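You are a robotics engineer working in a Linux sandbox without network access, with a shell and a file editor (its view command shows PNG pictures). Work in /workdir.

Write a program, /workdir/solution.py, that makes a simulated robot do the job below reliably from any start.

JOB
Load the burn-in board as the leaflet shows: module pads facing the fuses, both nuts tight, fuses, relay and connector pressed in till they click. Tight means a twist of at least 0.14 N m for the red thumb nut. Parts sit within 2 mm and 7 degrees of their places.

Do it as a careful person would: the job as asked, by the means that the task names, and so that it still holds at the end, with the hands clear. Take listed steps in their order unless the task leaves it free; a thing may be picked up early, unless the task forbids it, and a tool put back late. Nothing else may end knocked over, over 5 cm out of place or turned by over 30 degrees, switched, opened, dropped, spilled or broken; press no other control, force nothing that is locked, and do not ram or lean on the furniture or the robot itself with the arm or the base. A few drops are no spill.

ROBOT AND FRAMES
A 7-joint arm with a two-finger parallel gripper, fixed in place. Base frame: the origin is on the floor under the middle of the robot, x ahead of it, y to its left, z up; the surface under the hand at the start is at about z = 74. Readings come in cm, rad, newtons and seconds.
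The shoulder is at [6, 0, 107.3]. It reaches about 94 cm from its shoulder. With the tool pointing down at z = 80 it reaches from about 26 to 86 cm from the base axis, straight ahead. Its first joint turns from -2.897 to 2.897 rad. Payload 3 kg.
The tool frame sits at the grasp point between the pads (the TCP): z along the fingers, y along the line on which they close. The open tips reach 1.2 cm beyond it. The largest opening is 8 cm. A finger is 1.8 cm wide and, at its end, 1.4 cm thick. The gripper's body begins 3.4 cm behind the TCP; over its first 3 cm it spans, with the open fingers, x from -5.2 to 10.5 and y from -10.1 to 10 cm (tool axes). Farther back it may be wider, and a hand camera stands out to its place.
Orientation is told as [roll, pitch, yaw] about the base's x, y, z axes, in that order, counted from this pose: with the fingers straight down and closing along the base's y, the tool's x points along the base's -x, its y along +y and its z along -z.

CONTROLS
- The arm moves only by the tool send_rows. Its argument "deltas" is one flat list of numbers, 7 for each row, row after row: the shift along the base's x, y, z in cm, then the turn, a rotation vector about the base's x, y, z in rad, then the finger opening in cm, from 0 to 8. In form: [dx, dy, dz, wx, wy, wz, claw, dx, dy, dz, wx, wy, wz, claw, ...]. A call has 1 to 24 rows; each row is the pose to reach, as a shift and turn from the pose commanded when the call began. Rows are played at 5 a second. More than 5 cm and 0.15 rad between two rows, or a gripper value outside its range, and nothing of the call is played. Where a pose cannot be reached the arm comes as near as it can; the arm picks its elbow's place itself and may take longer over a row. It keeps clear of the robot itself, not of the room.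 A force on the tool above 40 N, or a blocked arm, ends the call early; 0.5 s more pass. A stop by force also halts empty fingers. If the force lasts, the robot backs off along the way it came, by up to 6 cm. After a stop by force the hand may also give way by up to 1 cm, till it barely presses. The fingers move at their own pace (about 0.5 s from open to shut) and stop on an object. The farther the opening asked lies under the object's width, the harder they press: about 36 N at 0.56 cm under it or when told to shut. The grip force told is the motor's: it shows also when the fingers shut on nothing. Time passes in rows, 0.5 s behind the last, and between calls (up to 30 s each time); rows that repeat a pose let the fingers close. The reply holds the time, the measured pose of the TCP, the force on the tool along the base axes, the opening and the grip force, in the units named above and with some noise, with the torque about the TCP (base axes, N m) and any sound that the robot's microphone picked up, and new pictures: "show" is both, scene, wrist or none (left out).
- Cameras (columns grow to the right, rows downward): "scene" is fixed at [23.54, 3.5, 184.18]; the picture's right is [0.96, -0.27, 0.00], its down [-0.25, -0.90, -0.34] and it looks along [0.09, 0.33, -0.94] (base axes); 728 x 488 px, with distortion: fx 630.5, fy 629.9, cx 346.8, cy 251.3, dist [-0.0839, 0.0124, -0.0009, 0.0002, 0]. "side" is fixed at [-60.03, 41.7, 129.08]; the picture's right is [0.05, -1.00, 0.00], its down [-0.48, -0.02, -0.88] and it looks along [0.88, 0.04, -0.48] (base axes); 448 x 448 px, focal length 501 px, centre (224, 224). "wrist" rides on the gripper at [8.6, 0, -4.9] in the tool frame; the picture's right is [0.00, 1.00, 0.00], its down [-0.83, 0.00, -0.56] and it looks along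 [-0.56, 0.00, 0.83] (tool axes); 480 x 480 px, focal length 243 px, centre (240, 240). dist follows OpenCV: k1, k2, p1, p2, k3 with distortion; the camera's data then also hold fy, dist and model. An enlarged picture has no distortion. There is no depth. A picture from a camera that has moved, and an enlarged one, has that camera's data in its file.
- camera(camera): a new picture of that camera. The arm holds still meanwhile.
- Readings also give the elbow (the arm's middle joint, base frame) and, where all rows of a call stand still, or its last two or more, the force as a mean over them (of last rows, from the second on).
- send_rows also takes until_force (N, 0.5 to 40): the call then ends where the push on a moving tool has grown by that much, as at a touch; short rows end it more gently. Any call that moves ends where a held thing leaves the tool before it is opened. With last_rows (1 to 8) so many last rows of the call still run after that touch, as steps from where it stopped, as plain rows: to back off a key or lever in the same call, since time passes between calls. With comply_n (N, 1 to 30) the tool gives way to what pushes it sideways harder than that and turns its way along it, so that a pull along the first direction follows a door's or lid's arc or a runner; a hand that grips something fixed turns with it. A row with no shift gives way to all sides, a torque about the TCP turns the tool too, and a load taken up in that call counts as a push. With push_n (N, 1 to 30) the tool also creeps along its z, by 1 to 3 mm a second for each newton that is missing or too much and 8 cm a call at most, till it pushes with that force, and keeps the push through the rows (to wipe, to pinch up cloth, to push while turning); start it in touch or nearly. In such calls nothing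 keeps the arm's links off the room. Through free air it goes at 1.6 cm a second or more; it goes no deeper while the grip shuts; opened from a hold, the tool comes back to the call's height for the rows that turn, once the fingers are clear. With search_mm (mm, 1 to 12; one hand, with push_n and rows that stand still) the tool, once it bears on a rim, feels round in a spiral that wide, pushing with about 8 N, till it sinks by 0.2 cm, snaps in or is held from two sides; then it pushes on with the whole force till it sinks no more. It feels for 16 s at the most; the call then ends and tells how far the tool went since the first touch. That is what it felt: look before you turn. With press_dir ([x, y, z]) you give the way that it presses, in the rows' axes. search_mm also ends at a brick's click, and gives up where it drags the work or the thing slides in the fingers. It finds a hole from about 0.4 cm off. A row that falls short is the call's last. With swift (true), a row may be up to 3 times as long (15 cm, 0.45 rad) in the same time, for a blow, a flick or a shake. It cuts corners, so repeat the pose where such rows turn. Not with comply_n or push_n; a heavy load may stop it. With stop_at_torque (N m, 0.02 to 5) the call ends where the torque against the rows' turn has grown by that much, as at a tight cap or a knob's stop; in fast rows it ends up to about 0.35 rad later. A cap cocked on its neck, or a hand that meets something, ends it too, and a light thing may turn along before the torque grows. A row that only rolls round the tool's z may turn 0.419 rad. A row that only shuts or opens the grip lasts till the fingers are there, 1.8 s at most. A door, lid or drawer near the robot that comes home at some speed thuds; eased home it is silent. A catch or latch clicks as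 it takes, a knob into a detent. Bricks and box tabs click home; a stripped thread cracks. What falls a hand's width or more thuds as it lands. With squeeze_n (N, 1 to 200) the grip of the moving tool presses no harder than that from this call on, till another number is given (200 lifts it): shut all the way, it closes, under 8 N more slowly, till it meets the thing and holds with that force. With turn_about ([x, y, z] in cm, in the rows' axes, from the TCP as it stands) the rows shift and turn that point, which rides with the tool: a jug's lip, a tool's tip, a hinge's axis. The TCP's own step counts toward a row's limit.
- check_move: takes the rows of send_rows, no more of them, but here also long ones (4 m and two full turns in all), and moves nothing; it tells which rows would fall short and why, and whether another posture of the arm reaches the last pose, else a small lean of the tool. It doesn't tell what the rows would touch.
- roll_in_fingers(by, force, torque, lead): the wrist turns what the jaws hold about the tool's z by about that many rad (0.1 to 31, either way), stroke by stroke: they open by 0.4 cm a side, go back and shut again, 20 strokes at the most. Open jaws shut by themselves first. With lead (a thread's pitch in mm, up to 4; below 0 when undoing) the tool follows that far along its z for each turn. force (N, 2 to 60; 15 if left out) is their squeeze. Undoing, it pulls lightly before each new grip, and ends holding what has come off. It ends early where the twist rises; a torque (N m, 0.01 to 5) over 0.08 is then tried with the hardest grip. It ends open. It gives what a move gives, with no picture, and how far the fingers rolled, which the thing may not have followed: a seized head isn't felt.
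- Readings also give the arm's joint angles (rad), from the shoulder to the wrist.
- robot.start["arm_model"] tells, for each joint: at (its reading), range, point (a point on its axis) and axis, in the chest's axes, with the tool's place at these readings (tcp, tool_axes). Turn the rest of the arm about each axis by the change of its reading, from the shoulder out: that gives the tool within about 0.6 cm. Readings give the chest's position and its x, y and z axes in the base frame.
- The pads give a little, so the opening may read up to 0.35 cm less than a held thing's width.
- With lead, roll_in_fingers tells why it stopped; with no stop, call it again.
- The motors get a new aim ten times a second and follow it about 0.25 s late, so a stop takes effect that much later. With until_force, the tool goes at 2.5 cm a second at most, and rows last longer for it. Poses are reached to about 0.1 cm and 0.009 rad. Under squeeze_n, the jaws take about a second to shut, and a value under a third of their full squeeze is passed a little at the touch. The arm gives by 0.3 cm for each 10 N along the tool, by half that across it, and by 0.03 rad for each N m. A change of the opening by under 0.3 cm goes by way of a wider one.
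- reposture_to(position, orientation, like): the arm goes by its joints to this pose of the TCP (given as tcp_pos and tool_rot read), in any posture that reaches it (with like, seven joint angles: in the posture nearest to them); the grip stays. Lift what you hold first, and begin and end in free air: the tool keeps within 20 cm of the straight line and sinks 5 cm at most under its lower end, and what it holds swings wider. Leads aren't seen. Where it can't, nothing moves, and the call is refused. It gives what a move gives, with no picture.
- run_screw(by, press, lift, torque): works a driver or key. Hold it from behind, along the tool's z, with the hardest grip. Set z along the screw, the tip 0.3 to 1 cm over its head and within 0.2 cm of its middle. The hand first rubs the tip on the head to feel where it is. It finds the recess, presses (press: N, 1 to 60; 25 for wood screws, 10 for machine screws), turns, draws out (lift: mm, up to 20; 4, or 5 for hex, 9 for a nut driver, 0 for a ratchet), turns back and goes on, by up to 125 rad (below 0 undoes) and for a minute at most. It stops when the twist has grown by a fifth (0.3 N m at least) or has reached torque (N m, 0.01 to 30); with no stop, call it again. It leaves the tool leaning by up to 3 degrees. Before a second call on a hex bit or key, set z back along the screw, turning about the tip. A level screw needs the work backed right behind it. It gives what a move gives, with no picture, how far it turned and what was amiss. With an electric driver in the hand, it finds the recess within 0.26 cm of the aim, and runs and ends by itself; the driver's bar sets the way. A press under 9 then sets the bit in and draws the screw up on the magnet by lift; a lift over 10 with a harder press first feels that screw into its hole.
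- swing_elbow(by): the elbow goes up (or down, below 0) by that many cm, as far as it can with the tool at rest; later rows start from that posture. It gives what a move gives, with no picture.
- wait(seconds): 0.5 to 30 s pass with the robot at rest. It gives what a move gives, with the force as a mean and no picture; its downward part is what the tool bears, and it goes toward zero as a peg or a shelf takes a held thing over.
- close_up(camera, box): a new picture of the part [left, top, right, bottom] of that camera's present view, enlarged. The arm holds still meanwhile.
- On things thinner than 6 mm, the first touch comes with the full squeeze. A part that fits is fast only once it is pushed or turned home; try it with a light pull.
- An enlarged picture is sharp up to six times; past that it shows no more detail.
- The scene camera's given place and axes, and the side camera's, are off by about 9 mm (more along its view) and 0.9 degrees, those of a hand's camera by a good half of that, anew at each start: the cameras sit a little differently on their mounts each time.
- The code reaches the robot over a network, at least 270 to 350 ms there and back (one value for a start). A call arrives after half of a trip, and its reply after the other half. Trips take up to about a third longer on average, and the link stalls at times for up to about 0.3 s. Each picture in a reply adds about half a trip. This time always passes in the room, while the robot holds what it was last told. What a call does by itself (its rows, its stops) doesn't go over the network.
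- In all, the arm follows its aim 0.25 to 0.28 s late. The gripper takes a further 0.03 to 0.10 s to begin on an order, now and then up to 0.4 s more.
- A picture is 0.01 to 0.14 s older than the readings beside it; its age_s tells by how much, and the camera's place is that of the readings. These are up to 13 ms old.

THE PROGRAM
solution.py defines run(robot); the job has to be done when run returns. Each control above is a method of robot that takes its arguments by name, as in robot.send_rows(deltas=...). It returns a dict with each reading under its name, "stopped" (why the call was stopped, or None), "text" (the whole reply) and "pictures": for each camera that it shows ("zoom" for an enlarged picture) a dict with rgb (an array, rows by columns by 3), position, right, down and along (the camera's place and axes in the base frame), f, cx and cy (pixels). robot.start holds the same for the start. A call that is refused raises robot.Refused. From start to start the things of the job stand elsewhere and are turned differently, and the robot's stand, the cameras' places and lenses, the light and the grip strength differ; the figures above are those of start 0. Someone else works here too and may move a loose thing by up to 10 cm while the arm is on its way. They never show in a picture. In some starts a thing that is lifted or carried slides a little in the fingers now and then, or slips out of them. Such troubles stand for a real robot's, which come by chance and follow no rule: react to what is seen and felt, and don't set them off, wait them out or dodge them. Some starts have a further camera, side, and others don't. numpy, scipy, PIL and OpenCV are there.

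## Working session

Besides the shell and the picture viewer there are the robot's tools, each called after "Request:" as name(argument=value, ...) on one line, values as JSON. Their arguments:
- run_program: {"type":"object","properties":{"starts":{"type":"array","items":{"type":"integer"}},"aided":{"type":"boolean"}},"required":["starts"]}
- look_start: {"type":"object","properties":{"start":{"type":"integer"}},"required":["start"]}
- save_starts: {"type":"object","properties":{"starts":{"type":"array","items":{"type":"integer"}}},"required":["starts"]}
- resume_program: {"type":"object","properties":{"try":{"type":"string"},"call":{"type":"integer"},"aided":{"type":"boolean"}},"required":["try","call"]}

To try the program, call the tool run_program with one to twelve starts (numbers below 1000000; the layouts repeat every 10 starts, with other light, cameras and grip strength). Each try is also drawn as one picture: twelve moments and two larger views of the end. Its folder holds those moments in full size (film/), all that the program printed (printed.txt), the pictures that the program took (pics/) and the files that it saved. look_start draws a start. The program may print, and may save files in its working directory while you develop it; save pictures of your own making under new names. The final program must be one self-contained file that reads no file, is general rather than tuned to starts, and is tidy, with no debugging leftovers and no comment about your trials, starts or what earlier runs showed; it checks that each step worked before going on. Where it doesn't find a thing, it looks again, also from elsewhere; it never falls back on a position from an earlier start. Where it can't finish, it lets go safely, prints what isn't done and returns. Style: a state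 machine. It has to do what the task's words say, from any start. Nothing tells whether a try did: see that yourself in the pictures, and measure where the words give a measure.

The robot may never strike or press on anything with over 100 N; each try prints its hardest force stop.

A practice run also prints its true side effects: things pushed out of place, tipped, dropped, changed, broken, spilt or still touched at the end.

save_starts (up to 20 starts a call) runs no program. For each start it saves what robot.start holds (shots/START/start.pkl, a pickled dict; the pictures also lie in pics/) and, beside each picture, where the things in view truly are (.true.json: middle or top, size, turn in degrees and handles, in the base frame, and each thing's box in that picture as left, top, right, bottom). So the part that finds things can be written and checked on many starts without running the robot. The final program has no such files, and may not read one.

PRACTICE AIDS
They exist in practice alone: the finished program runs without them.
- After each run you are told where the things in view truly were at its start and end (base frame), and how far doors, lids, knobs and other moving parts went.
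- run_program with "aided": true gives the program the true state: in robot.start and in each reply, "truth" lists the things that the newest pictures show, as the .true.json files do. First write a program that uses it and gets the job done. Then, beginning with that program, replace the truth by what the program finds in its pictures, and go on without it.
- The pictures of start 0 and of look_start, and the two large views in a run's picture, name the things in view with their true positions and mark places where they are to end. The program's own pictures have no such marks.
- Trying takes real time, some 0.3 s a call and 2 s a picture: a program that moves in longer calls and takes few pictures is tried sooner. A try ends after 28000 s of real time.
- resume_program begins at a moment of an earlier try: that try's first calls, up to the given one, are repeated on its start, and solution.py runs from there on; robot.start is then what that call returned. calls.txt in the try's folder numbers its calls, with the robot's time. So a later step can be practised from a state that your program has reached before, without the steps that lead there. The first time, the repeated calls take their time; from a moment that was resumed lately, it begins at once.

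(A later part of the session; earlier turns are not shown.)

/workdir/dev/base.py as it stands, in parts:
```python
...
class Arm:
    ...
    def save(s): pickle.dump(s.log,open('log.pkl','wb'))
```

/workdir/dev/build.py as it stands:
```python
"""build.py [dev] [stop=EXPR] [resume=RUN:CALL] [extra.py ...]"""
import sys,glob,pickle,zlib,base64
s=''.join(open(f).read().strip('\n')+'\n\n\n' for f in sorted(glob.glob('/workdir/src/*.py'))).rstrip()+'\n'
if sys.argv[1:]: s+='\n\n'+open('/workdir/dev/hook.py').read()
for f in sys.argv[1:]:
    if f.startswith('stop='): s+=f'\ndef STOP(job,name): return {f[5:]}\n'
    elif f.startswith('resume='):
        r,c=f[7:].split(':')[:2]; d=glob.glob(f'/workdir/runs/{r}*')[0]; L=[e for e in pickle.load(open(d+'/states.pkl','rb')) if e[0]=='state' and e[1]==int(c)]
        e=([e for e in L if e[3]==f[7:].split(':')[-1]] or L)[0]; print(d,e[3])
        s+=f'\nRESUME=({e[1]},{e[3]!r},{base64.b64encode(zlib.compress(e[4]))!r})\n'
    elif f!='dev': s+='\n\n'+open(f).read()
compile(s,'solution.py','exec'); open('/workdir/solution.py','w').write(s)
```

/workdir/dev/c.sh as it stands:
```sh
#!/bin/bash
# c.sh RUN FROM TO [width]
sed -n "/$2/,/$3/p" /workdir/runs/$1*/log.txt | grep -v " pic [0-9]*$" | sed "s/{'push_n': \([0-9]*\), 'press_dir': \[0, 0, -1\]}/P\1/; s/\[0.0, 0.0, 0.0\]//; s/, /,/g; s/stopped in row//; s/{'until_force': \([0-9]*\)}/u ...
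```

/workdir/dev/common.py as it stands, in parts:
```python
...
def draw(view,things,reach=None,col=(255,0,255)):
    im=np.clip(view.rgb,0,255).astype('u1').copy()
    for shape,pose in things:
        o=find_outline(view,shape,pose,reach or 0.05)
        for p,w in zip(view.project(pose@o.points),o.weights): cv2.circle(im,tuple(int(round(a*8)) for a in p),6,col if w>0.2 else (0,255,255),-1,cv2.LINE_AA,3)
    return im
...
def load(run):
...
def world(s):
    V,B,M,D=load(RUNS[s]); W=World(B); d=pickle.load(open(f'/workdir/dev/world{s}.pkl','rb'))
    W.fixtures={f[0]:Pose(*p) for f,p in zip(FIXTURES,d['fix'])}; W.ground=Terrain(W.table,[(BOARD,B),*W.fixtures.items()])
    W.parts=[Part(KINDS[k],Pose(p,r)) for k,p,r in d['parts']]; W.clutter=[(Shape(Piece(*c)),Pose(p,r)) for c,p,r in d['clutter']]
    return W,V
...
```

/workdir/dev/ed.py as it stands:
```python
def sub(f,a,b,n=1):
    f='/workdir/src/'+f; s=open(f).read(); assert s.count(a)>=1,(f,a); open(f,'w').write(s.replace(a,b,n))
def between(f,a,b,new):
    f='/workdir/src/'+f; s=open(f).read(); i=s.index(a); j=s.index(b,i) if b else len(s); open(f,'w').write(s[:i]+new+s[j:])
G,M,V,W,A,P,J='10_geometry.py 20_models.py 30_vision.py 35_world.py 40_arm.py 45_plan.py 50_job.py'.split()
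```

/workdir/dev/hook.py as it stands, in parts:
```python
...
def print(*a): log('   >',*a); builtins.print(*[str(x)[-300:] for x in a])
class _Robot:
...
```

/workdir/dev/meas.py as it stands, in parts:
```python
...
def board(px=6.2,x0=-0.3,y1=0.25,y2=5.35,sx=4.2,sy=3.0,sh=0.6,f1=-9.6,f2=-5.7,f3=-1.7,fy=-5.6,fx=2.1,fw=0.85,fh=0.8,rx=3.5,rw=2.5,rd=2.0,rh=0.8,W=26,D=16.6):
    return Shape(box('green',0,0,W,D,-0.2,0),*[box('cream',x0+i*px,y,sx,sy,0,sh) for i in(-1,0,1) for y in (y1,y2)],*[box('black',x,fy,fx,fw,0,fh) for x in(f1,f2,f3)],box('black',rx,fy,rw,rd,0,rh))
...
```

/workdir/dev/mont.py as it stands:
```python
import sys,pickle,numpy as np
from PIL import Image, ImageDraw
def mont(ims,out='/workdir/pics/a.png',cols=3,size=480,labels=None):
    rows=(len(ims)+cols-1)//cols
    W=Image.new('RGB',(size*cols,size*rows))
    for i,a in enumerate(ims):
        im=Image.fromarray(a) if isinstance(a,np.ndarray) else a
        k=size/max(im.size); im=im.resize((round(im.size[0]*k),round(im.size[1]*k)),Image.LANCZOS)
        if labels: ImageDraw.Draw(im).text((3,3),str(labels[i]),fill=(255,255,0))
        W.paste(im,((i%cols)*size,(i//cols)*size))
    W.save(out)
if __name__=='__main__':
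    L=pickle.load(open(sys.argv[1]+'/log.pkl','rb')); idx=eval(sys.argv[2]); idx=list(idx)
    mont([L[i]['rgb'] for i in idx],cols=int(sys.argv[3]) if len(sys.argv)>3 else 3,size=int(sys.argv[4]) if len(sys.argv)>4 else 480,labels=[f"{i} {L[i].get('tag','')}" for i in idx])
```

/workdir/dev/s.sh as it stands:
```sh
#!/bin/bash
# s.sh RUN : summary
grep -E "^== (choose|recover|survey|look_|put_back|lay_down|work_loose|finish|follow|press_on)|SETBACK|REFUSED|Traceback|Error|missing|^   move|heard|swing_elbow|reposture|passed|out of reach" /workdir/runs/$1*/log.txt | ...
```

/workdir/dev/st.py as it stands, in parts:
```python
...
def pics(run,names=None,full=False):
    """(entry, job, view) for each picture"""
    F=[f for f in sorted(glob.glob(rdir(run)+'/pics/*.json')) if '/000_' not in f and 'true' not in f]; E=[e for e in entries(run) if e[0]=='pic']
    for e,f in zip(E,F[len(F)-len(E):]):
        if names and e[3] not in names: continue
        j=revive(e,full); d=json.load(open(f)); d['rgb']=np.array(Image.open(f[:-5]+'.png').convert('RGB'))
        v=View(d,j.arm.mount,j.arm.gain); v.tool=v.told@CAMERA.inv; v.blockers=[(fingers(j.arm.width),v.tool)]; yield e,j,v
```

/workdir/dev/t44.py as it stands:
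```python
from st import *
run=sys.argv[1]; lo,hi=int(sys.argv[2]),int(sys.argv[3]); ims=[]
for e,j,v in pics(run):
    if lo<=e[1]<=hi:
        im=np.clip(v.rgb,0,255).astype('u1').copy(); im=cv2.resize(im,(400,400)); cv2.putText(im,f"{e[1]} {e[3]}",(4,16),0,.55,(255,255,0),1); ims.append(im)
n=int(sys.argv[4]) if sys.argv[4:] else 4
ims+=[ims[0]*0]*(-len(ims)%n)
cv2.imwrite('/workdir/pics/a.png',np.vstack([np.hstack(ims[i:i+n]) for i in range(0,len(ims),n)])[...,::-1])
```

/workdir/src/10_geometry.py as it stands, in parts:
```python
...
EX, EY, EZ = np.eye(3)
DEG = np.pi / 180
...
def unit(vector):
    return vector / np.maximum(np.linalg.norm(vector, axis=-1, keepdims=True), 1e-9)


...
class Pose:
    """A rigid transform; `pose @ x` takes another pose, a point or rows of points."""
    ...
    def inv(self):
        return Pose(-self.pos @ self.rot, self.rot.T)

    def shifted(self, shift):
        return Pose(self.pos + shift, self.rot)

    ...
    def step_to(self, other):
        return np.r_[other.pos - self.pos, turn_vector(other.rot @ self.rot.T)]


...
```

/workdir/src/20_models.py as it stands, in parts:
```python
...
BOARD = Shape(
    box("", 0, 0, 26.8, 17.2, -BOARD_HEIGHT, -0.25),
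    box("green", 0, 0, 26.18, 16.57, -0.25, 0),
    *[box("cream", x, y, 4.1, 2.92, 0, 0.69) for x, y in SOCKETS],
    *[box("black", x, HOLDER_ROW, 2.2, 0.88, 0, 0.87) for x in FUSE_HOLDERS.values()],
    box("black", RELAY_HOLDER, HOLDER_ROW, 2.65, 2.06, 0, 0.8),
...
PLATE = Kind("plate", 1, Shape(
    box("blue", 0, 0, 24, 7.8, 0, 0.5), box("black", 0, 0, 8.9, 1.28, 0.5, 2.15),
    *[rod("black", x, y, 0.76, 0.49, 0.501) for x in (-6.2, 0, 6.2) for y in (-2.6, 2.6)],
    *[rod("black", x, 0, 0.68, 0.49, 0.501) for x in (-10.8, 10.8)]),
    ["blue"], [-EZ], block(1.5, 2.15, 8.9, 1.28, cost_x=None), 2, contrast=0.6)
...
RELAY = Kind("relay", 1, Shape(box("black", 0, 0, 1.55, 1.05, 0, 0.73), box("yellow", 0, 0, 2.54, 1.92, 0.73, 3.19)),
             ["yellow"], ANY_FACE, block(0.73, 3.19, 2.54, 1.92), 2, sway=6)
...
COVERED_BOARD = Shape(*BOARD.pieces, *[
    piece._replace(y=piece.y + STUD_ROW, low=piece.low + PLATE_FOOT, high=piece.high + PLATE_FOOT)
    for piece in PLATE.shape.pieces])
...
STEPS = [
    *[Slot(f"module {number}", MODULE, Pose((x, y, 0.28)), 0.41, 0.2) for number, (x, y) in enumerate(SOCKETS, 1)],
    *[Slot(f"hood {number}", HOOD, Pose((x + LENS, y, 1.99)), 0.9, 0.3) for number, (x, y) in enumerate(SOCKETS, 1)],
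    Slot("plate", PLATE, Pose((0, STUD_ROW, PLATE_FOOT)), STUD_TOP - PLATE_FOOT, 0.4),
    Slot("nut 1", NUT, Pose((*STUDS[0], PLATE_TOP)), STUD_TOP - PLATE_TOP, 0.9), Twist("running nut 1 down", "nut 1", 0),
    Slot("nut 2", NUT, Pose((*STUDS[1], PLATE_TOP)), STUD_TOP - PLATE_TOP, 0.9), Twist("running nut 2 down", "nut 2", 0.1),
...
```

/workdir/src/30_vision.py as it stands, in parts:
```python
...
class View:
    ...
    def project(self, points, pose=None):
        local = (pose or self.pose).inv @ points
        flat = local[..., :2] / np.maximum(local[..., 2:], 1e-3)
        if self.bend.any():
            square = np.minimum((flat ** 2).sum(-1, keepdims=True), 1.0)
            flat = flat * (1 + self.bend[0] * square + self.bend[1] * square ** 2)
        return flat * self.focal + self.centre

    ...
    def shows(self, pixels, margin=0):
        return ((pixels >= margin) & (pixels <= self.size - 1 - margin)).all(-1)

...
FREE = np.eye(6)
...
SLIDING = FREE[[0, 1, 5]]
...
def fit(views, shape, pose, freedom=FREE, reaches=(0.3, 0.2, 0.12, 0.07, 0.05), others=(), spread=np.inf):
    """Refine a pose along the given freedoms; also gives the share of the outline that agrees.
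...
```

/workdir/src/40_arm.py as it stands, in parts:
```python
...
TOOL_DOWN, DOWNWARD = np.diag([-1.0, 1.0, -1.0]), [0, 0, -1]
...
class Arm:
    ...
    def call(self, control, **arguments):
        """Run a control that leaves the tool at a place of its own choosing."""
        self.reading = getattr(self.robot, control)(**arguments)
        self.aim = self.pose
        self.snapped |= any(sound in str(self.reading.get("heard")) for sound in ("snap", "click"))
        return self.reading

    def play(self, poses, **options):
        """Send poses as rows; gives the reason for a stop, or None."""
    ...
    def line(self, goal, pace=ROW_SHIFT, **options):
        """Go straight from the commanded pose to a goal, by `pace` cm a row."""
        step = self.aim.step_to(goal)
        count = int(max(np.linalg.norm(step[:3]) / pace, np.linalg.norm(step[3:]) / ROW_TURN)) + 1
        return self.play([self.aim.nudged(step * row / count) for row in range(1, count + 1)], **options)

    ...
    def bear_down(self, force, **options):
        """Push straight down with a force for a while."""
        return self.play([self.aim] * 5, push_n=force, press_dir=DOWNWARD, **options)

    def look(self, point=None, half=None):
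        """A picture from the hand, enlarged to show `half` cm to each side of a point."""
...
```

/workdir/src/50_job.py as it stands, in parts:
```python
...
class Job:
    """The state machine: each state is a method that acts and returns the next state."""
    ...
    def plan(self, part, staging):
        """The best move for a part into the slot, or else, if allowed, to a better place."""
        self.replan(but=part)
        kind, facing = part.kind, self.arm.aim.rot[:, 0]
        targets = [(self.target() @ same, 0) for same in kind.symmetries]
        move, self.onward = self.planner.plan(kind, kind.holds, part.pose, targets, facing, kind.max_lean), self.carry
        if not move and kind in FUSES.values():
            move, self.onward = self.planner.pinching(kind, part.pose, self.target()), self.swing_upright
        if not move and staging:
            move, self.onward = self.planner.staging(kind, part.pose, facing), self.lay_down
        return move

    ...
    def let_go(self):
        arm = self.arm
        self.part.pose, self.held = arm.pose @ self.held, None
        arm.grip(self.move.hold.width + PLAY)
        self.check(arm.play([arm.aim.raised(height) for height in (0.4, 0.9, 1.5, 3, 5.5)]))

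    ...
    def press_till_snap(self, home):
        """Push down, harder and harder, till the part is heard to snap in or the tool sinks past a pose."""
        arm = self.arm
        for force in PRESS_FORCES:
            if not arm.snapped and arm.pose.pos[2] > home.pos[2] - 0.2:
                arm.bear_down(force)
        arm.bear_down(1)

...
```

View /workdir/pics/a.png

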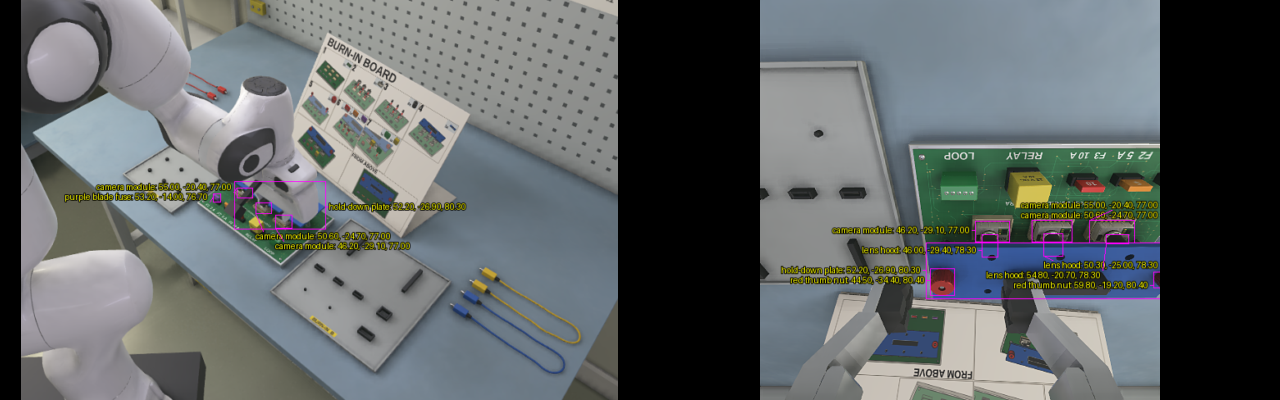

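```bash
cd /workdir/dev && cat common.py | head -50; cat > t48.py <<'EOF'
from st import *
import sys
run=sys.argv[1]; L=list(pics(run))[-8:]
j=L[-1][1]; B=j.world.board; tiles=[]
for name in ('relay',):
    slot=[s for s in STEPS if s.name==name][0]; seat=B@slot.pose
    for e,jj,v in L:
        if e[3] not in('verify','carry'): continue
        if e[3]=='carry' and jj.slot.name!='connector': continue
        pose,share=fit([v],slot.kind.shape,seat,FREE,others=[(BOARD,B)])
        print(e[1],e[3],jj.slot.name,round(share,2),(seat.step_to(pose).reshape(2,3)@B.rot).round(3).tolist())
        im=draw(v,[(slot.kind.shape,seat)]) if 0 else None
EOF
python3 t48.py 033; python3 t48.py 032; python3 t48.py 031; python3 t44.py 033 660 710 4
```

```text
import sys,pickle,glob,numpy as np,cv2
sys.path.insert(0,'/workdir/dev')
from mont import mont
for _f in sorted(glob.glob('/workdir/src/*.py')): exec(compile(open(_f).read(),_f,'exec'),globals())
np.set_printoptions(precision=3,suppress=True,linewidth=160)
def draw(view,things,reach=None,col=(255,0,255)):
    im=np.clip(view.rgb,0,255).astype('u1').copy()
    for shape,pose in things:
        o=find_outline(view,shape,pose,reach or 0.05)
        for p,w in zip(view.project(pose@o.points),o.weights): cv2.circle(im,tuple(int(round(a*8)) for a in p),6,col if w>0.2 else (0,255,255),-1,cv2.LINE_AA,3)
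    return im
def pfit(views_poses,make,params,free,reaches=(0.3,0.2,0.1,0.07,0.05,0.05),freedom=LEVEL):
    """views_poses: list of [views,pose]; fits named params and poses"""
    params=dict(params); nf=len(freedom)
    for reach in reaches:
        shape=make(**params)
        O=[[find_outline(v,shape,p,reach) for v in vs] for vs,p in views_poses]
        w=np.concatenate([o.weights for os in O for o in os])
        def res(x):
            s=make(**{**params,**{k:params[k]+x[i] for i,k in enumerate(free)}}); out=[]
            for j,((vs,p),os) in enumerate(zip(views_poses,O)):
                q=p.nudged(x[len(free)+nf*j:len(free)+nf*j+nf]@freedom)
                out+=[misfit(v,o._replace(points=s.on_edges(o.edges,o.fractions)),q) for v,o in zip(vs,os)]
            return np.concatenate(out)
        z=np.zeros(len(free)+nf*len(views_poses)); x=solve(res,w,reach/3,z,z); r=res(x)
        for i,k in enumerate(free): params[k]+=x[i]
        for j,vp in enumerate(views_poses): vp[1]=vp[1].nudged(x[len(free)+nf*j:len(free)+nf*j+nf]@freedom)
    print({k:round(float(params[k]),3) for k in free},'med',np.median(abs(r[w>.2])).round(4),'share',np.mean((abs(r)<.035)&(w>.2)).round(2),[(p.pos,round(heading(p.rot[:,0])/DEG,2)) for _,p in views_poses][:3])
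    return params
import inspect
def defaults(f): return {k:v.default for k,v in inspect.signature(f).parameters.items()}

def load(run):
    D=pickle.load(open(glob.glob(f'/workdir/runs/{run}*/log.pkl')[0],'rb')); V=[]
    mount=Pose(*D['mount'])
    import json
    J=[json.load(open(f)) for f in sorted(glob.glob(f'/workdir/runs/{run}*/pics/*.json')) if '/000_' not in f]
    for c,j in zip(D['L'],J):
        if len(J)==len(D['L']): c['told']=(j['position'],Rotation.from_matrix(np.array([j['right'],j['down'],j['along']]).T).as_matrix())
        R=c['told'][1]; v=View(dict(rgb=c['rgb'],right=R[:,0],down=R[:,1],along=R[:,2],position=c['told'][0],f=c['f'],cx=c['c'][0]+.5,cy=c['c'][1]+.5),mount)
        v.tag=c['tag']; v.tool=Pose(*c['tool']); v.width=c['width']; v.blockers=[(fingers(c['width']),v.tool)]; V.append(v)
    B=Pose(*D['board'])
    if run in RUNS.values():
        import os
        f=f'/workdir/dev/cal_{run}.pkl'
        if not os.path.exists(f):
            m,b=calibrate([v for v in V if v.tag=='cal'],B); pickle.dump((m.pos,m.rot,b.pos,b.rot),open(f,'wb'))
        a=pickle.load(open(f,'rb')); mount=Pose(*a[:2]); B=Pose(*a[2:])
        for v in V: v.pose=v.told@mount
        pl=Plan(V[0],B@(0,-1,-1.42),20,3); q=B.inv@pl.points; m=pl.seen&(np.abs(q[...,1]+1)>11)&(np.abs(q[...,1]+1)<17)&(np.abs(q[...,0])<14)
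686 verify relay 0.94 [[-0.153, -0.019, 0.279], [0.023, 0.126, 0.0]]
700 carry connector 0.88 [[0.022, -0.059, 0.122], [0.027, -0.05, -0.002]]
707 verify connector 0.98 [[0.012, -0.071, 0.152], [0.035, -0.046, -0.005]]
604 verify relay 0.97 [[-0.048, -0.102, 0.22], [0.018, 0.001, -0.008]]
618 carry connector 0.93 [[-0.044, -0.069, 0.066], [-0.044, 0.001, -0.016]]
627 verify connector 1.0 [[-0.012, -0.086, 0.086], [-0.042, 0.006, -0.01]]
658 carry connector 0.97 [[-0.011, -0.047, 0.147], [0.103, 0.009, -0.004]]
667 verify connector 0.97 [[-0.017, -0.078, 0.141], [0.092, 0.001, -0.002]]
```

View /workdir/pics/a.png

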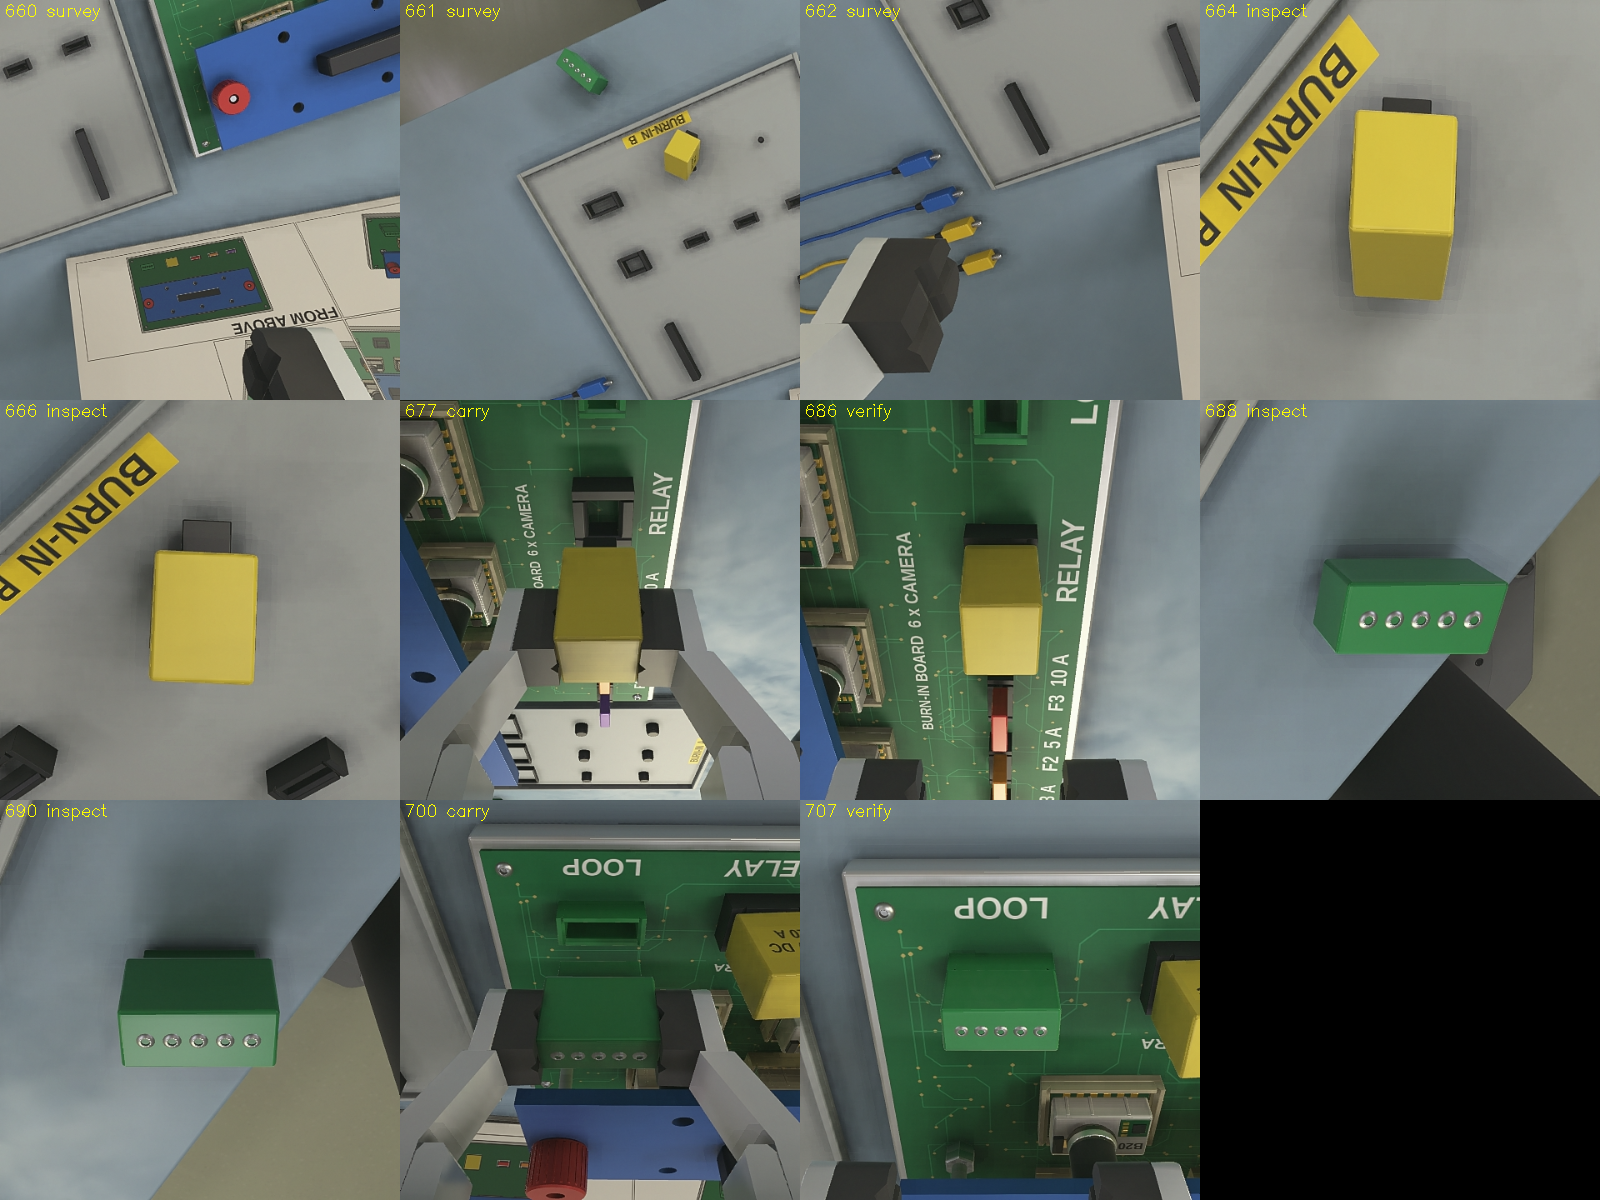

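```bash
cd /workdir/dev && cat > t48.py <<'EOF'
from st import *
import sys
for run in sys.argv[1:]:
    L=[x for x in pics(run,('verify','carry','swing_upright')) if x[1].slot.name in('relay','connector') or 'fuse' in x[1].slot.name]
    B=L[-1][1].world.board
    for slot in STEPS[-5:]:
        k=[i for i,(e,j,v) in enumerate(L) if e[3]=='verify' and j.slot.name==slot.name]
        if not k: continue
        V=[]
        for e,j,v in L[k[-1]:]:
            b=fit([v],COVERED_BOARD,j.world.board,SLIDING,(0.3,0.15,0.1,0.07),[(p.kind.shape,p.pose) for p in j.world.parts if p.kind is not PLATE and (p.installed or p is j.part)])[0]
            if j.held is not None: v.blockers.append((j.part.kind.shape,v.tool@j.held))
            v.pose=b.inv@v.pose; v.blockers=[(s,b.inv@p) for s,p in v.blockers]
            if v.shows(v.project(slot.pose@slot.kind.shape.middle),10): V.append(v)
        oth=[(COVERED_BOARD,Pose())]+[(s.kind.shape,s.pose) for s in STEPS[-5:] if STEPS.index(s)<STEPS.index(slot)]
        pose,share=fit(V,slot.kind.shape,slot.pose,FREE,others=oth); p2,s2=fit(V,slot.kind.shape,slot.pose,FREE[[2]],others=oth)
        print(run,slot.name,len(V),round(share,2),(pose@slot.kind.shape.middle-slot.pose@slot.kind.shape.middle).round(2),(slot.pose.step_to(pose)[3:]/DEG).round(1),'| z only',round(p2.pos[2]-slot.pose.pos[2],2),round(s2,2))
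EOF
python3 t48.py 024 031 032 033; for r in 024 031 032; do ./c.sh $r "== insert.*relay" "== verify" 130; done
```

```text
024 purple fuse 4 0.93 [ 0.04 -0.06  0.11] [-0.3 -0.8  0.1] | z only 0.03 0.82
== insert @615 relay w1790
 616 t1162 r3 [-0.09,0.13,-1.21] u5 -> err [0.02,-0.04,1.02] F [0.1,-0.2,-0.5] w 2.54 
 617 t1164 r7 [0.0,0.0,-1.22] u5 -> err [0.01,-0.05,0.53] F [-0.1,-0.6,-2.0] w 2.54 6: TOUCH 
 618 t1171 r5 {'push_n': 8,'press_dir': [0,0,-1],'search_mm': 4} -> err [0.0,-0.02,0.36] F [-0.4,-0.8,7.6] w 2.54 5: it sank and b
== press @618 relay w1828
 619 t1173 r5 P12 -> err [-0.03,-0.05,0.18] F [0.4,-3.7,9.6] w 2.54 
 620 t1174 r5 P22 -> err [-0.03,-0.06,0.02] F [1.5,-7.3,19.6] w 2.54 {'heard': 'snap'}
 621 t1176 r5 P1 -> err [-0.03,-0.06,0.03] F [0.5,-1.8,2.6] w 2.54 
 622 t1178 r1 -> [3.56,-5.65,2.21] F [-0.3,-0.0,-0.0] w 3.26 
 623 t1180 r5 [0.0,0.0,5.5] -> [3.46,-5.65,7.57] F [-0.4,0.2,-0.7] w 3.26 
== verify @623 relay w1858
== insert @599 relay w1842
 600 t1167 r3 [-0.05,-0.04,-1.16] u5 -> err [0.04,0.09,0.99] F [0.2,0.5,-0.8] w 2.56 
 601 t1168 r1 [-0.03,-0.06,0.03] -> err [-0.02,0.01,1.11] F [-0.3,0.2,-0.1] w 2.56 
 602 t1170 r7 [0.0,0.0,-1.31] u5 -> err [-0.07,-0.03,0.59] F [1.1,-0.0,0.5] w 2.55 5: TOUCH 
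 603 t1185 r5 {'push_n': 8,'press_dir': [0,0,-1],'search_mm': 4} -> err [0.05,-0.35,-0.01] F [0.4,-0.7,7.2] w 2.56 5: it sank and 
== press @603 relay w1897
 604 t1187 r5 P1 -> err [0.05,-0.35,-0.01] F [0.1,-0.4,0.8] w 2.56 
 605 t1189 r1 -> [3.67,-7.23,2.96] F [0.2,-0.1,0.1] w 3.27 
 606 t1191 r5 [0.0,0.0,5.5] -> [3.82,-7.32,8.42] F [0.0,0.3,-0.8] w 3.27 
== verify @606 relay w1905
== insert @595 relay w1651
 596 t1111 r3 [0.01,0.08,-1.23] u5 -> err [-0.04,0.03,1.15] F [0.9,-0.4,-0.9] w 2.55 
 597 t1113 r7 [0.0,0.0,-1.35] u5 -> err [0.0,0.09,0.5] F [-0.7,1.6,-0.4] w 2.55 6: TOUCH 
 598 t1124 r5 {'push_n': 8,'press_dir': [0,0,-1],'search_mm': 4} -> err [-0.05,0.04,0.24] F [0.6,0.2,7.5] w 2.55 5: it sank and be
== press @598 relay w1699
 599 t1126 r5 P12 -> err [-0.01,0.05,0.1] F [1.2,-4.2,10.4] w 2.55 
 600 t1128 r5 P22 -> err [-0.04,0.03,-0.03] F [2.3,-8.0,20.0] w 2.55 {'heard': 'snap'}
 601 t1129 r5 P1 -> err [-0.04,0.04,-0.03] F [0.5,-3.0,2.8] w 2.55 
 602 t1131 r1 -> [3.59,-5.61,2.17] F [-0.1,-0.2,0.2] w 3.27 
 603 t1133 r5 [0.0,0.0,5.5] -> [3.58,-5.66,7.68] F [-0.1,-0.8,0.0] w 3.27 
== verify @603 relay w1715Traceback (most recent call last):
  File "/workdir/dev/t48.py", line 16, in <module>
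    pose,share=fit(V,slot.kind.shape,slot.pose,FREE,others=oth); p2,s2=fit(V,slot.kind.shape,slot.pose,FREE[[2]],others=oth)
               ~~~^^^^^^^^^^^^^^^^^^^^^^^^^^^^^^^^^^^^^^^^^^^^^
  File "/workdir/src/30_vision.py", line 175, in fit
    weights = np.concatenate([outline.weights for outline in outlines])
ValueError: need at least one array to concatenate
```

```bash
cd /workdir/dev && sed -i 's/^        for e,j,v in L\[k\[-1\]:\]:/        for e,j,v in L[k[-1]:]:\n            v=copy.copy(v); v.blockers=list(v.blockers)/; s/^import sys/import sys,copy/' t48.py && python3 t48.py 024 031 032 033
```

```text
024 purple fuse 4 0.93 [ 0.04 -0.06  0.11] [-0.3 -0.8  0.1] | z only 0.03 0.82
024 orange fuse 9 0.99 [-0.08 -0.01  0.01] [-1.6 -0.2 -0.1] | z only 0.02 0.46
024 red fuse 3 0.98 [-0.06 -0.01  0.08] [-3.3  0.2 -1.2] | z only 0.08 0.42
024 relay 2 0.88 [ 0.01 -0.06  0.06] [-1.9 -0.4 -0.7] | z only 0.01 0.75
024 connector 1 0.93 [-0.06 -0.15  0.13] [-0.4  2.5  2.1] | z only -0.02 0.94
031 purple fuse 3 1.0 [-0.07 -0.    0.06] [-0.7  0.9  0.3] | z only 0.06 0.52
031 orange fuse 5 0.99 [-0.03 -0.   -0.03] [-1.9 -0.3 -0.4] | z only 0.0 0.88
031 red fuse 3 1.0 [-0.1  -0.02  0.05] [0.6 0.  0.7] | z only 0.02 0.46
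031 relay 2 0.91 [-0.01 -0.22  0.14] [ 6.3 -0.6 -0.9] | z only -0.07 0.46
031 connector 1 0.0 [ 0.   -1.41  0.91] [-46.5  -7.8 -13. ] | z only -0.01 0.95
032 purple fuse 3 0.87 [-0.04 -0.02  0.07] [0.4 2.3 0.7] | z only 0.05 0.72
032 orange fuse 5 1.0 [-0.08  0.01  0.07] [-1.2  0.  -0.1] | z only 0.1 0.5
032 red fuse 3 0.99 [-0.08 -0.03  0.09] [-0.3  0.6  0.1] | z only 0.05 0.54
032 relay 2 0.91 [-0.03 -0.02  0.11] [-2.  -0.3 -1.1] | z only 0.09 0.59
032 connector 1 0.93 [-0.04 -0.85  0.23] [-36.6   2.1   3.1] | z only -0.02 0.96
033 purple fuse 4 0.9 [ 0.06 -0.02  0.11] [-0.9 -0.7 -0.6] | z only 0.07 0.76
033 orange fuse 7 0.98 [-0.01  0.01 -0.04] [-0.6 -0.2  0.5] | z only -0.02 0.98
033 red fuse 3 0.99 [-0.08 -0.01  0.07] [-1.   0.5  0.5] | z only 0.06 0.66
033 relay 2 0.71 [-0.08 -0.06  0.09] [ 0.8 -3.   0.2] | z only 0.19 0.35
033 connector 1 0.83 [ 0.18 -0.78  0.47] [-16.2 -10.1 -11.8] | z only -0.03 1.0
```

```bash
cd /workdir/dev && cat > t49.py <<'EOF'
from st import *
from PIL import Image
ims=[]
for run in ('031','032','033'):
    L=[x for x in pics(run,('verify','carry')) if x[1].slot.name in('relay','connector')]
    k=[i for i,(e,j,v) in enumerate(L) if e[3]=='verify' and j.slot.name=='relay'][-1]
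    for e,j,v in (L[k],L[-1]):
        seat=j.world.board@STEPS[-2].pose; im=np.clip(v.rgb,0,255).astype('u1').copy()
        for a,b in RELAY.shape.edges:
            if a[2]>.72 and b[2]>.72: cv2.line(im,*[tuple(np.round(v.project(seat@p)*8).astype(int)) for p in (a,b)],(255,0,255),1,cv2.LINE_AA,3)
        c=v.project(seat@(0,0,1.5)).astype(int); im=cv2.copyMakeBorder(im,130,130,130,130,0)[c[1]:c[1]+260,c[0]:c[0]+260]
        ims.append(cv2.resize(im,(420,420)))
Image.fromarray(np.vstack([np.hstack(ims[0::2]),np.hstack(ims[1::2])])).save('/workdir/pics/a.png')
EOF
python3 t49.py; for r in 031 032 033; do for f in purple orange red; do ./c.sh $r "== insert.*$f" "== press" 110 | grep -E "TOUCH|search|snap" | sed 's/{.push_n.*search_mm.: 4}/SEARCH/' | cut -c1-90; done; done
```

```text
 478 t952 r6 [0.0,0.0,-1.15] u5 -> err [-0.0,-0.01,0.63] F [0.2,0.6,-0.9] w 1.79 4: TOUCH 
 479 t957 r5 SEARCH -> err [-0.08,-0.11,0.14] F [0.6,0.4,6.9] w 1.
 529 t1048 r6 [0.0,0.0,-1.13] u5 -> err [-0.03,0.01,0.44] F [-0.6,-1.1,-1.6] w 1.78 5: TOU
 581 t1129 r6 [0.0,0.0,-1.17] u5 -> err [0.0,-0.01,0.59] F [-0.1,-1.0,0.4] w 1.77 4: TOUCH
 582 t1136 r5 SEARCH -> err [-0.07,-0.15,0.13] F [1.1,-0.3,7.2] w 
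 455 t862 r6 [0.0,0.0,-1.13] u5 -> err [-0.06,0.08,0.46] F [-0.6,0.4,-0.9] w 1.77 5: TOUCH
 456 t870 r5 SEARCH -> err [-0.01,-0.16,0.04] F [0.2,0.6,7.3] w 1.
 490 t923 r7 [0.0,0.0,-1.23] u5 -> err [-0.05,0.01,0.57] F [-0.8,-0.1,-0.2] w 1.77 5: TOUC
 491 t929 r5 SEARCH -> err [-0.06,-0.04,0.11] F [0.4,0.7,7.2] w 1.
 543 t1009 r6 [0.0,0.0,-1.15] u5 -> err [0.0,0.02,0.53] F [-0.2,-0.5,-0.4] w 1.78 4: TOUCH
 544 t1016 r5 SEARCH -> err [-0.06,-0.09,0.08] F [0.1,-0.3,7.4] w 
 494 t901 r6 [0.0,0.0,-1.11] u5 -> err [0.01,-0.01,0.47] F [0.3,0.6,0.3] w 1.79 5: TOUCH 
 495 t906 r5 SEARCH -> err [0.06,-0.0,0.08] F [-1.2,-1.3,7.1] w 1.
 574 t1063 r6 [0.0,0.0,-1.14] u5 -> err [-0.04,0.03,0.44] F [0.0,0.0,-1.5] w 1.76 5: TOUCH
 624 t1150 r6 [0.0,0.0,-1.13] u5 -> err [-0.01,-0.04,0.5] F [-0.8,1.1,1.2] w 1.75 5: TOUCH
 625 t1156 r5 SEARCH -> err [-0.03,-0.02,0.1] F [0.3,0.2,7.2] w 1.
```

View /workdir/pics/a.png

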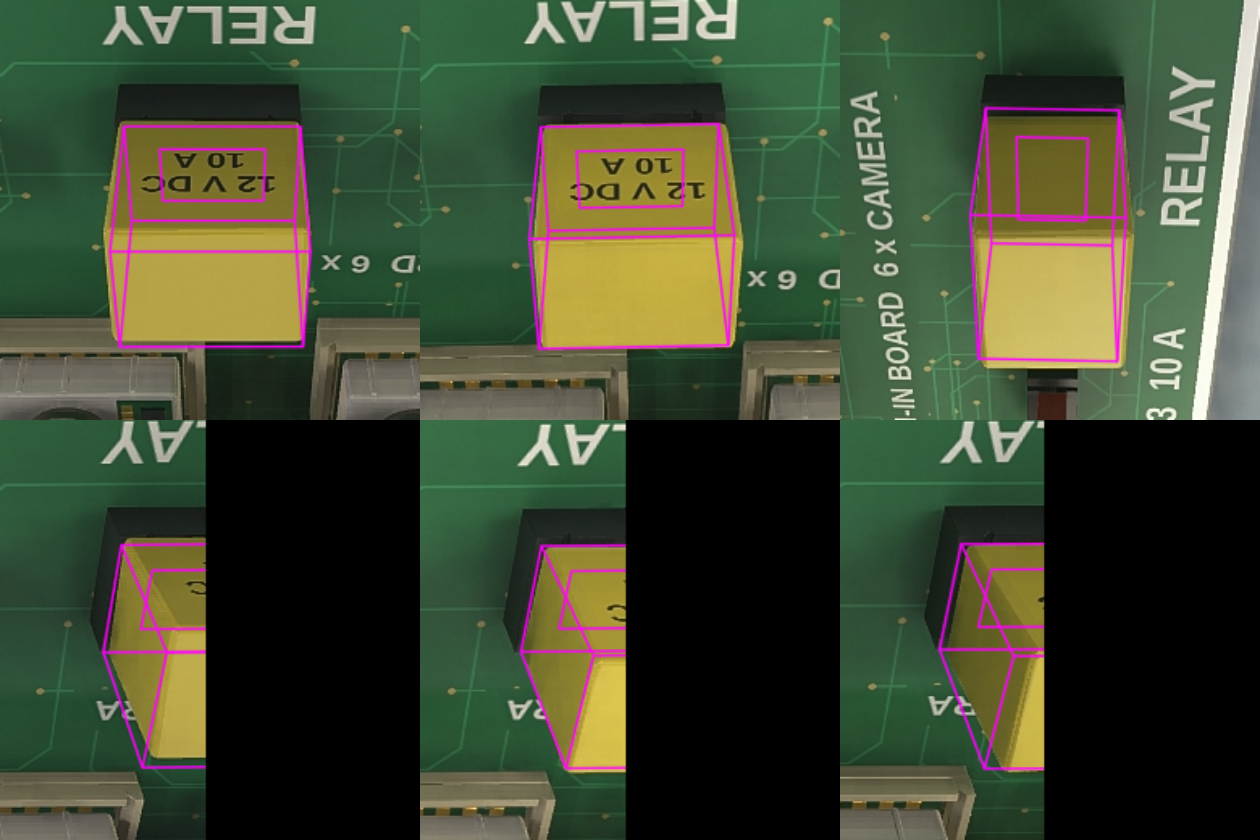

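```bash
cd /workdir
cd dev && cat > /tmp/e.py <<'EOF'
from ed import *
sub(A,'''        """Push straight down with a force for a while."""
        return self.play([self.aim] * 5, push_n=force, press_dir=DOWNWARD, **options)
''','''        """Push down with a force for a while, aiming a little inward, as the arm gives outward under load."""
        inward = unit((self.kinematics.shoulder - self.aim.pos) * (1, 1, 0))
        return self.play([self.aim] * 5, push_n=force, press_dir=unit(0.15 * inward - EZ).tolist(), **options)
''')
EOF
PYTHONPATH=. python3 /tmp/e.py; cd ..; sed -i "s/{'push_n': \\\\(\[0-9\]\*\\\\), 'press_dir': \\\\\[0, 0, -1\\\\\]}/{'push_n': \\\\([0-9]*\\\\), 'press_dir': \\\\[[^]]*\\\\]/" dev/c.sh dev/s.sh; cat dev/c.sh; cat > dev/x_relay.py <<'EOF'
_old_get=_Robot.__getattr__
def _get(s,name):
    f=_old_get(s,name)
    def g(**k):
        r=f(**k)
        if _S.get('state') in('insert','press','press_on_top','verify') and 'tcp_pos' in r:
            j=_S['job']; h=[t for t in r.get('truth',[]) if j.slot.name in t['name']]
            if h: h=h[0]; _LOG[-1]+=f" H {(j.world.board.inv@np.array(h['centre'])).round(2).tolist()} y{h.get('yaw')} t{h.get('tilt')}"
        return r
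    return g
_Robot.__getattr__=_get
for _s in STEPS[:-2]: pass
_choose=Job.choose
def choose(self):
    for s in STEPS[:-2]: self.done.setdefault(s.name,None)
    return _choose(self)
def press(self):
    arm=self.arm; B=self.world.board
    if self.slot.name=='relay':
        arm.line(arm.aim.shifted(B.rot@(0,-.3,0)),0.1,push_n=8,press_dir=DOWNWARD)
    self.press_till_snap(self.seated); self.let_go(); arm.look(self.part.middle,4); arm.call('wait',seconds=.5); arm.snapped=False
    return self.press_on_top
Job.choose,Job.press=choose,press
PRESS_FORCES=(12,22)
def STOP(job,name): return name=='recover'
EOF
python3 dev/build.py dev/x_relay.py
```

```text
#!/bin/bash
# c.sh RUN FROM TO [width]
sed -n "/$2/,/$3/p" /workdir/runs/$1*/log.txt | grep -v " pic [0-9]*$" | sed "s/{'push_n': \([0-9]*\), 'press_dir': \[[^]]*\]/P\1/; s/\[0.0, 0.0, 0.0\]//; s/, /,/g; s/stopped in row//; s/{'until_force': \([0-9]*\)}/u\1/; s/{'position.*'like'/like/; s/  */ /g" | cut -c1-${4:-160}
```

Request:
run_program(starts=[40], aided=true)

```text
start 40: the program ran to its end; ended at 179 s after 103 calls; force stops 0; side effects: none; picture: runs/034_start40/film.png
truly, at the start (base frame, cm): camera module middle [-0.7, 50.8, 75.3], turned -158.0 degrees; lens hood middle [20.2, 34.3, 74.9], turned -172.0 degrees; camera module middle [25.2, 73.0, 75.3], turned 90.0 degrees; lens hood middle [26.8, 29.6, 74.9], turned 61.0 degrees; camera module middle [23.3, 62.5, 75.8], turned -45.0 degrees; lens hood middle [4.3, 57.1, 75.4], turned 162.0 degrees; camera module middle [15.9, 77.6, 75.3], turned 144.0 degrees; lens hood middle [11.6, 37.1, 74.9], turned 1.0 degrees; camera module middle [4.3, 47.3, 75.3], turned 174.0 degrees; lens hood middle [-5.2, 57.4, 74.9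], turned -19.0 degrees; camera module middle [13.0, 55.0, 75.8], turned -174.0 degrees; lens hood middle [29.1, 24.3, 74.9], turned -103.0 degrees; hold-down plate middle [56.6, 27.2, 76.5], turned -45.0 degrees; red thumb nut middle [40.2, 51.3, 74.7], turned 122.0 degrees; red thumb nut middle [44.5, 13.0, 75.2], turned -146.0 degrees; purple blade fuse middle [57.7, 12.9, 74.8], turned -38.0 degrees
truly, at the end (base frame, cm): camera module middle [-0.7, 50.8, 75.3], turned -158.0 degrees; lens hood middle [20.2, 34.3, 74.9], turned -172.0 degrees; camera module middle [25.2, 73.0, 75.3], turned 90.0 degrees; lens hood middle [26.8, 29.6, 74.9], turned 61.0 degrees; camera module middle [23.3, 62.5, 75.8], turned -45.0 degrees; lens hood middle [4.3, 57.1, 75.4], turned 162.0 degrees; camera module middle [15.9, 77.6, 75.3], turned 144.0 degrees; lens hood middle [11.6, 37.1, 74.9], turned 1.0 degrees; camera module middle [4.3, 47.3, 75.3], turned 174.0 degrees; lens hood middle [-5.2, 57.4, 74.9], turned -19.0 degrees; camera module middle [13.0, 55.0, 75.8], turned -174.0 degrees; lens hood middle [29.1, 24.3, 74.9], turned -103.0 degrees; hold-down plate middle [56.6, 27.2, 76.5], turned -45.0 degrees; red thumb nut middle [40.2, 51.3, 74.7], turned 122.0 degrees; red thumb nut middle [44.5, 13.0, 75.2], turned -145.0 degrees; purple blade fuse middle [57.7, 12.9, 74.8], turned -38.0 degrees
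real 220 sim 178.5 calls 103 pics 31 done 24
```

```bash
cd /workdir; dev/c.sh 034 "== insert" "== inspect" 190
```

```text
== insert @47 relay w107
 48 t86 r3 [-0.09,-0.17,-1.14] u5 -> err [-0.03,0.02,1.04] F [0.1,-0.3,0.6] w 2.58 
 49 t88 r7 [0.0,0.0,-1.24] u5 -> err [-0.05,0.01,0.57] F [-0.4,-0.6,1.8] w 2.58 5: TOUCH 
 50 t94 r5 P8,'search_mm': 4} -> err [-0.04,-0.01,0.38] F [-0.9,0.9,7.4] w 2.58 5: it sank and bears again,or is held from two sides {'the tool went since the first touch': [0.0,-0.01,-0.17]
== press @50 relay w122
 51 t96 r3 [-0.0,-0.3,0.0] P8} -> err [-0.05,-0.03,0.38] F [1.1,3.5,5.4] w 2.58 
 52 t98 r5 P12} -> err [-0.05,-0.03,0.34] F [1.3,2.6,11.1] w 2.58 
 53 t99 r5 P22} -> err [-0.04,-0.05,0.04] F [0.5,1.0,18.4] w 2.58 {'heard': 'snap'}
 54 t101 r5 P1} -> err [-0.04,-0.05,0.04] F [0.4,5.4,2.3] w 2.58 
 55 t103 r1 -> [3.54,-5.72,2.23] F [0.1,0.3,0.0] w 3.23 
 56 t105 r5 [0.0,0.0,5.5] -> [3.47,-5.89,7.77] F [-0.2,0.1,1.0] w 3.23 
 58 t107 wait {'seconds': 0.5} -> [3.47,-5.88,7.75] F [-0.4,0.0,-0.1] w 3.23 
== press_on_top @58 relay w138
 59 t108 r1 -> [3.47,-5.88,7.75] F [-0.0,0.1,-0.0] w 0.0 
 60 t109 r2 [0.13,0.28,-1.79] -> [3.66,-5.61,5.98] F [0.4,0.1,-0.9] w 0.0 
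 61 t112 r6 [0.0,0.0,-1.7] u5 -> [3.69,-5.63,4.52] F [-0.1,-0.6,0.7] w 0.0 6: TOUCH 
 62 t113 r5 P12} -> [3.68,-5.67,4.48] F [0.9,-3.9,11.4] w 0.0 
 63 t115 r5 P22} -> [3.68,-5.67,4.47] F [1.3,-6.7,22.2] w 0.0 
 64 t117 r5 P1} -> [3.6,-5.62,4.49] F [0.3,-1.1,2.6] w 0.0 
 65 t119 r4 [0.0,0.0,5.0] -> [3.71,-5.58,9.56] F [0.9,-0.1,0.3] w 0.0 
 66 t120 r1 -> [3.69,-5.58,9.51] F [-0.1,0.2,-0.2] w 3.02 
== verify @66 relay w152
 part [3.56,-5.63,1.66] tilt 0.0 share 0.7 [-0.04 -0.03 0. ] board 0.86 [ 0.01 -0.01]
== choose @67 relay w154
== inspect @67 connector w154
== insert @82 connector w181
 83 t147 r3 [-0.04,-0.1,-1.09] u5 -> err [-0.07,-0.11,1.29] F [-0.2,-0.2,0.4] w 2.91 
 84 t148 r1 [0.05,0.07,-0.1] -> err [-0.08,-0.06,1.13] F [-0.5,0.1,0.6] w 2.91 
 85 t150 r1 [0.05,0.04,0.01] -> err [-0.02,-0.03,1.12] F [0.3,-0.4,-0.4] w 2.91 
 86 t151 r7 [0.0,0.0,-1.32] u5 -> err [0.07,-0.01,0.62] F [-0.4,-0.1,-0.1] w 2.91 5: TOUCH 
 87 t154 r5 P8,'search_mm': 4} -> err [0.02,-0.11,0.05] F [-0.5,0.5,5.7] w 2.91 5: it sank and bears again,or is held from two sides {'the tool went since the first touch': [-0.04,0.0,-0.08]
== press @87 connector w192
 88 t156 r5 P1} -> err [0.02,-0.11,0.05] F [0.3,0.2,1.1] w 2.91 
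 89 t157 r1 -> [9.19,-5.78,2.26] F [-0.2,-0.0,0.4] w 3.64 
 90 t159 r5 [0.0,0.0,5.5] -> [9.22,-5.81,7.69] F [-0.1,-0.9,0.4] w 3.64 
 92 t160 wait {'seconds': 0.5} -> [9.22,-5.78,7.67] F [0.1,-0.1,-0.1] w 3.64 
== press_on_top @92 connector w200
 93 t162 r1 -> [9.22,-5.78,7.67] F [-0.2,-0.0,-0.2] w 0.0 
 94 t163 r2 [-0.02,0.18,-2.32] -> [9.14,-5.56,5.43] F [-0.5,-0.1,0.1] w 0.0 
 95 t166 r6 [0.0,0.0,-1.7] u5 -> [9.1,-5.57,3.89] F [0.3,0.1,1.0] w 0.0 6: TOUCH 
 96 t167 r5 P12} -> [9.09,-5.56,3.89] F [-1.5,-2.6,12.1] w 0.0 
 97 t169 r5 P22} -> [9.07,-5.56,3.88] F [-0.3,-4.1,21.5] w 0.0 
 98 t171 r5 P1} -> [9.16,-5.64,3.89] F [-0.5,-0.4,3.7] w 0.0 
 99 t173 r4 [0.0,0.0,5.0] -> [9.15,-5.45,8.87] F [-0.0,-0.4,-0.3] w 0.0 
 100 t174 r1 -> [9.13,-5.44,8.87] F [-0.0,0.1,0.2] w 3.0 
== verify @100 connector w216
 part [9.2,-5.62,1.35] tilt 0.0 share 0.96 [-0. -0.02 0. ] board 0.92 [ 0.02 -0.07]
== choose @101 connector w217
== finish @101 w217
 102 t176 r1 -> [9.13,-5.36,8.87] F [-0.1,-0.2,-0.3] w 3.68 
 103 t178 r6 [0.0,0.0,4.0] u10 -> [9.16,-5.44,12.98] F [-0.4,0.4,-0.3] w 3.68 
 > real 220 sim 178.5 calls 103 pics 31 done 24
```

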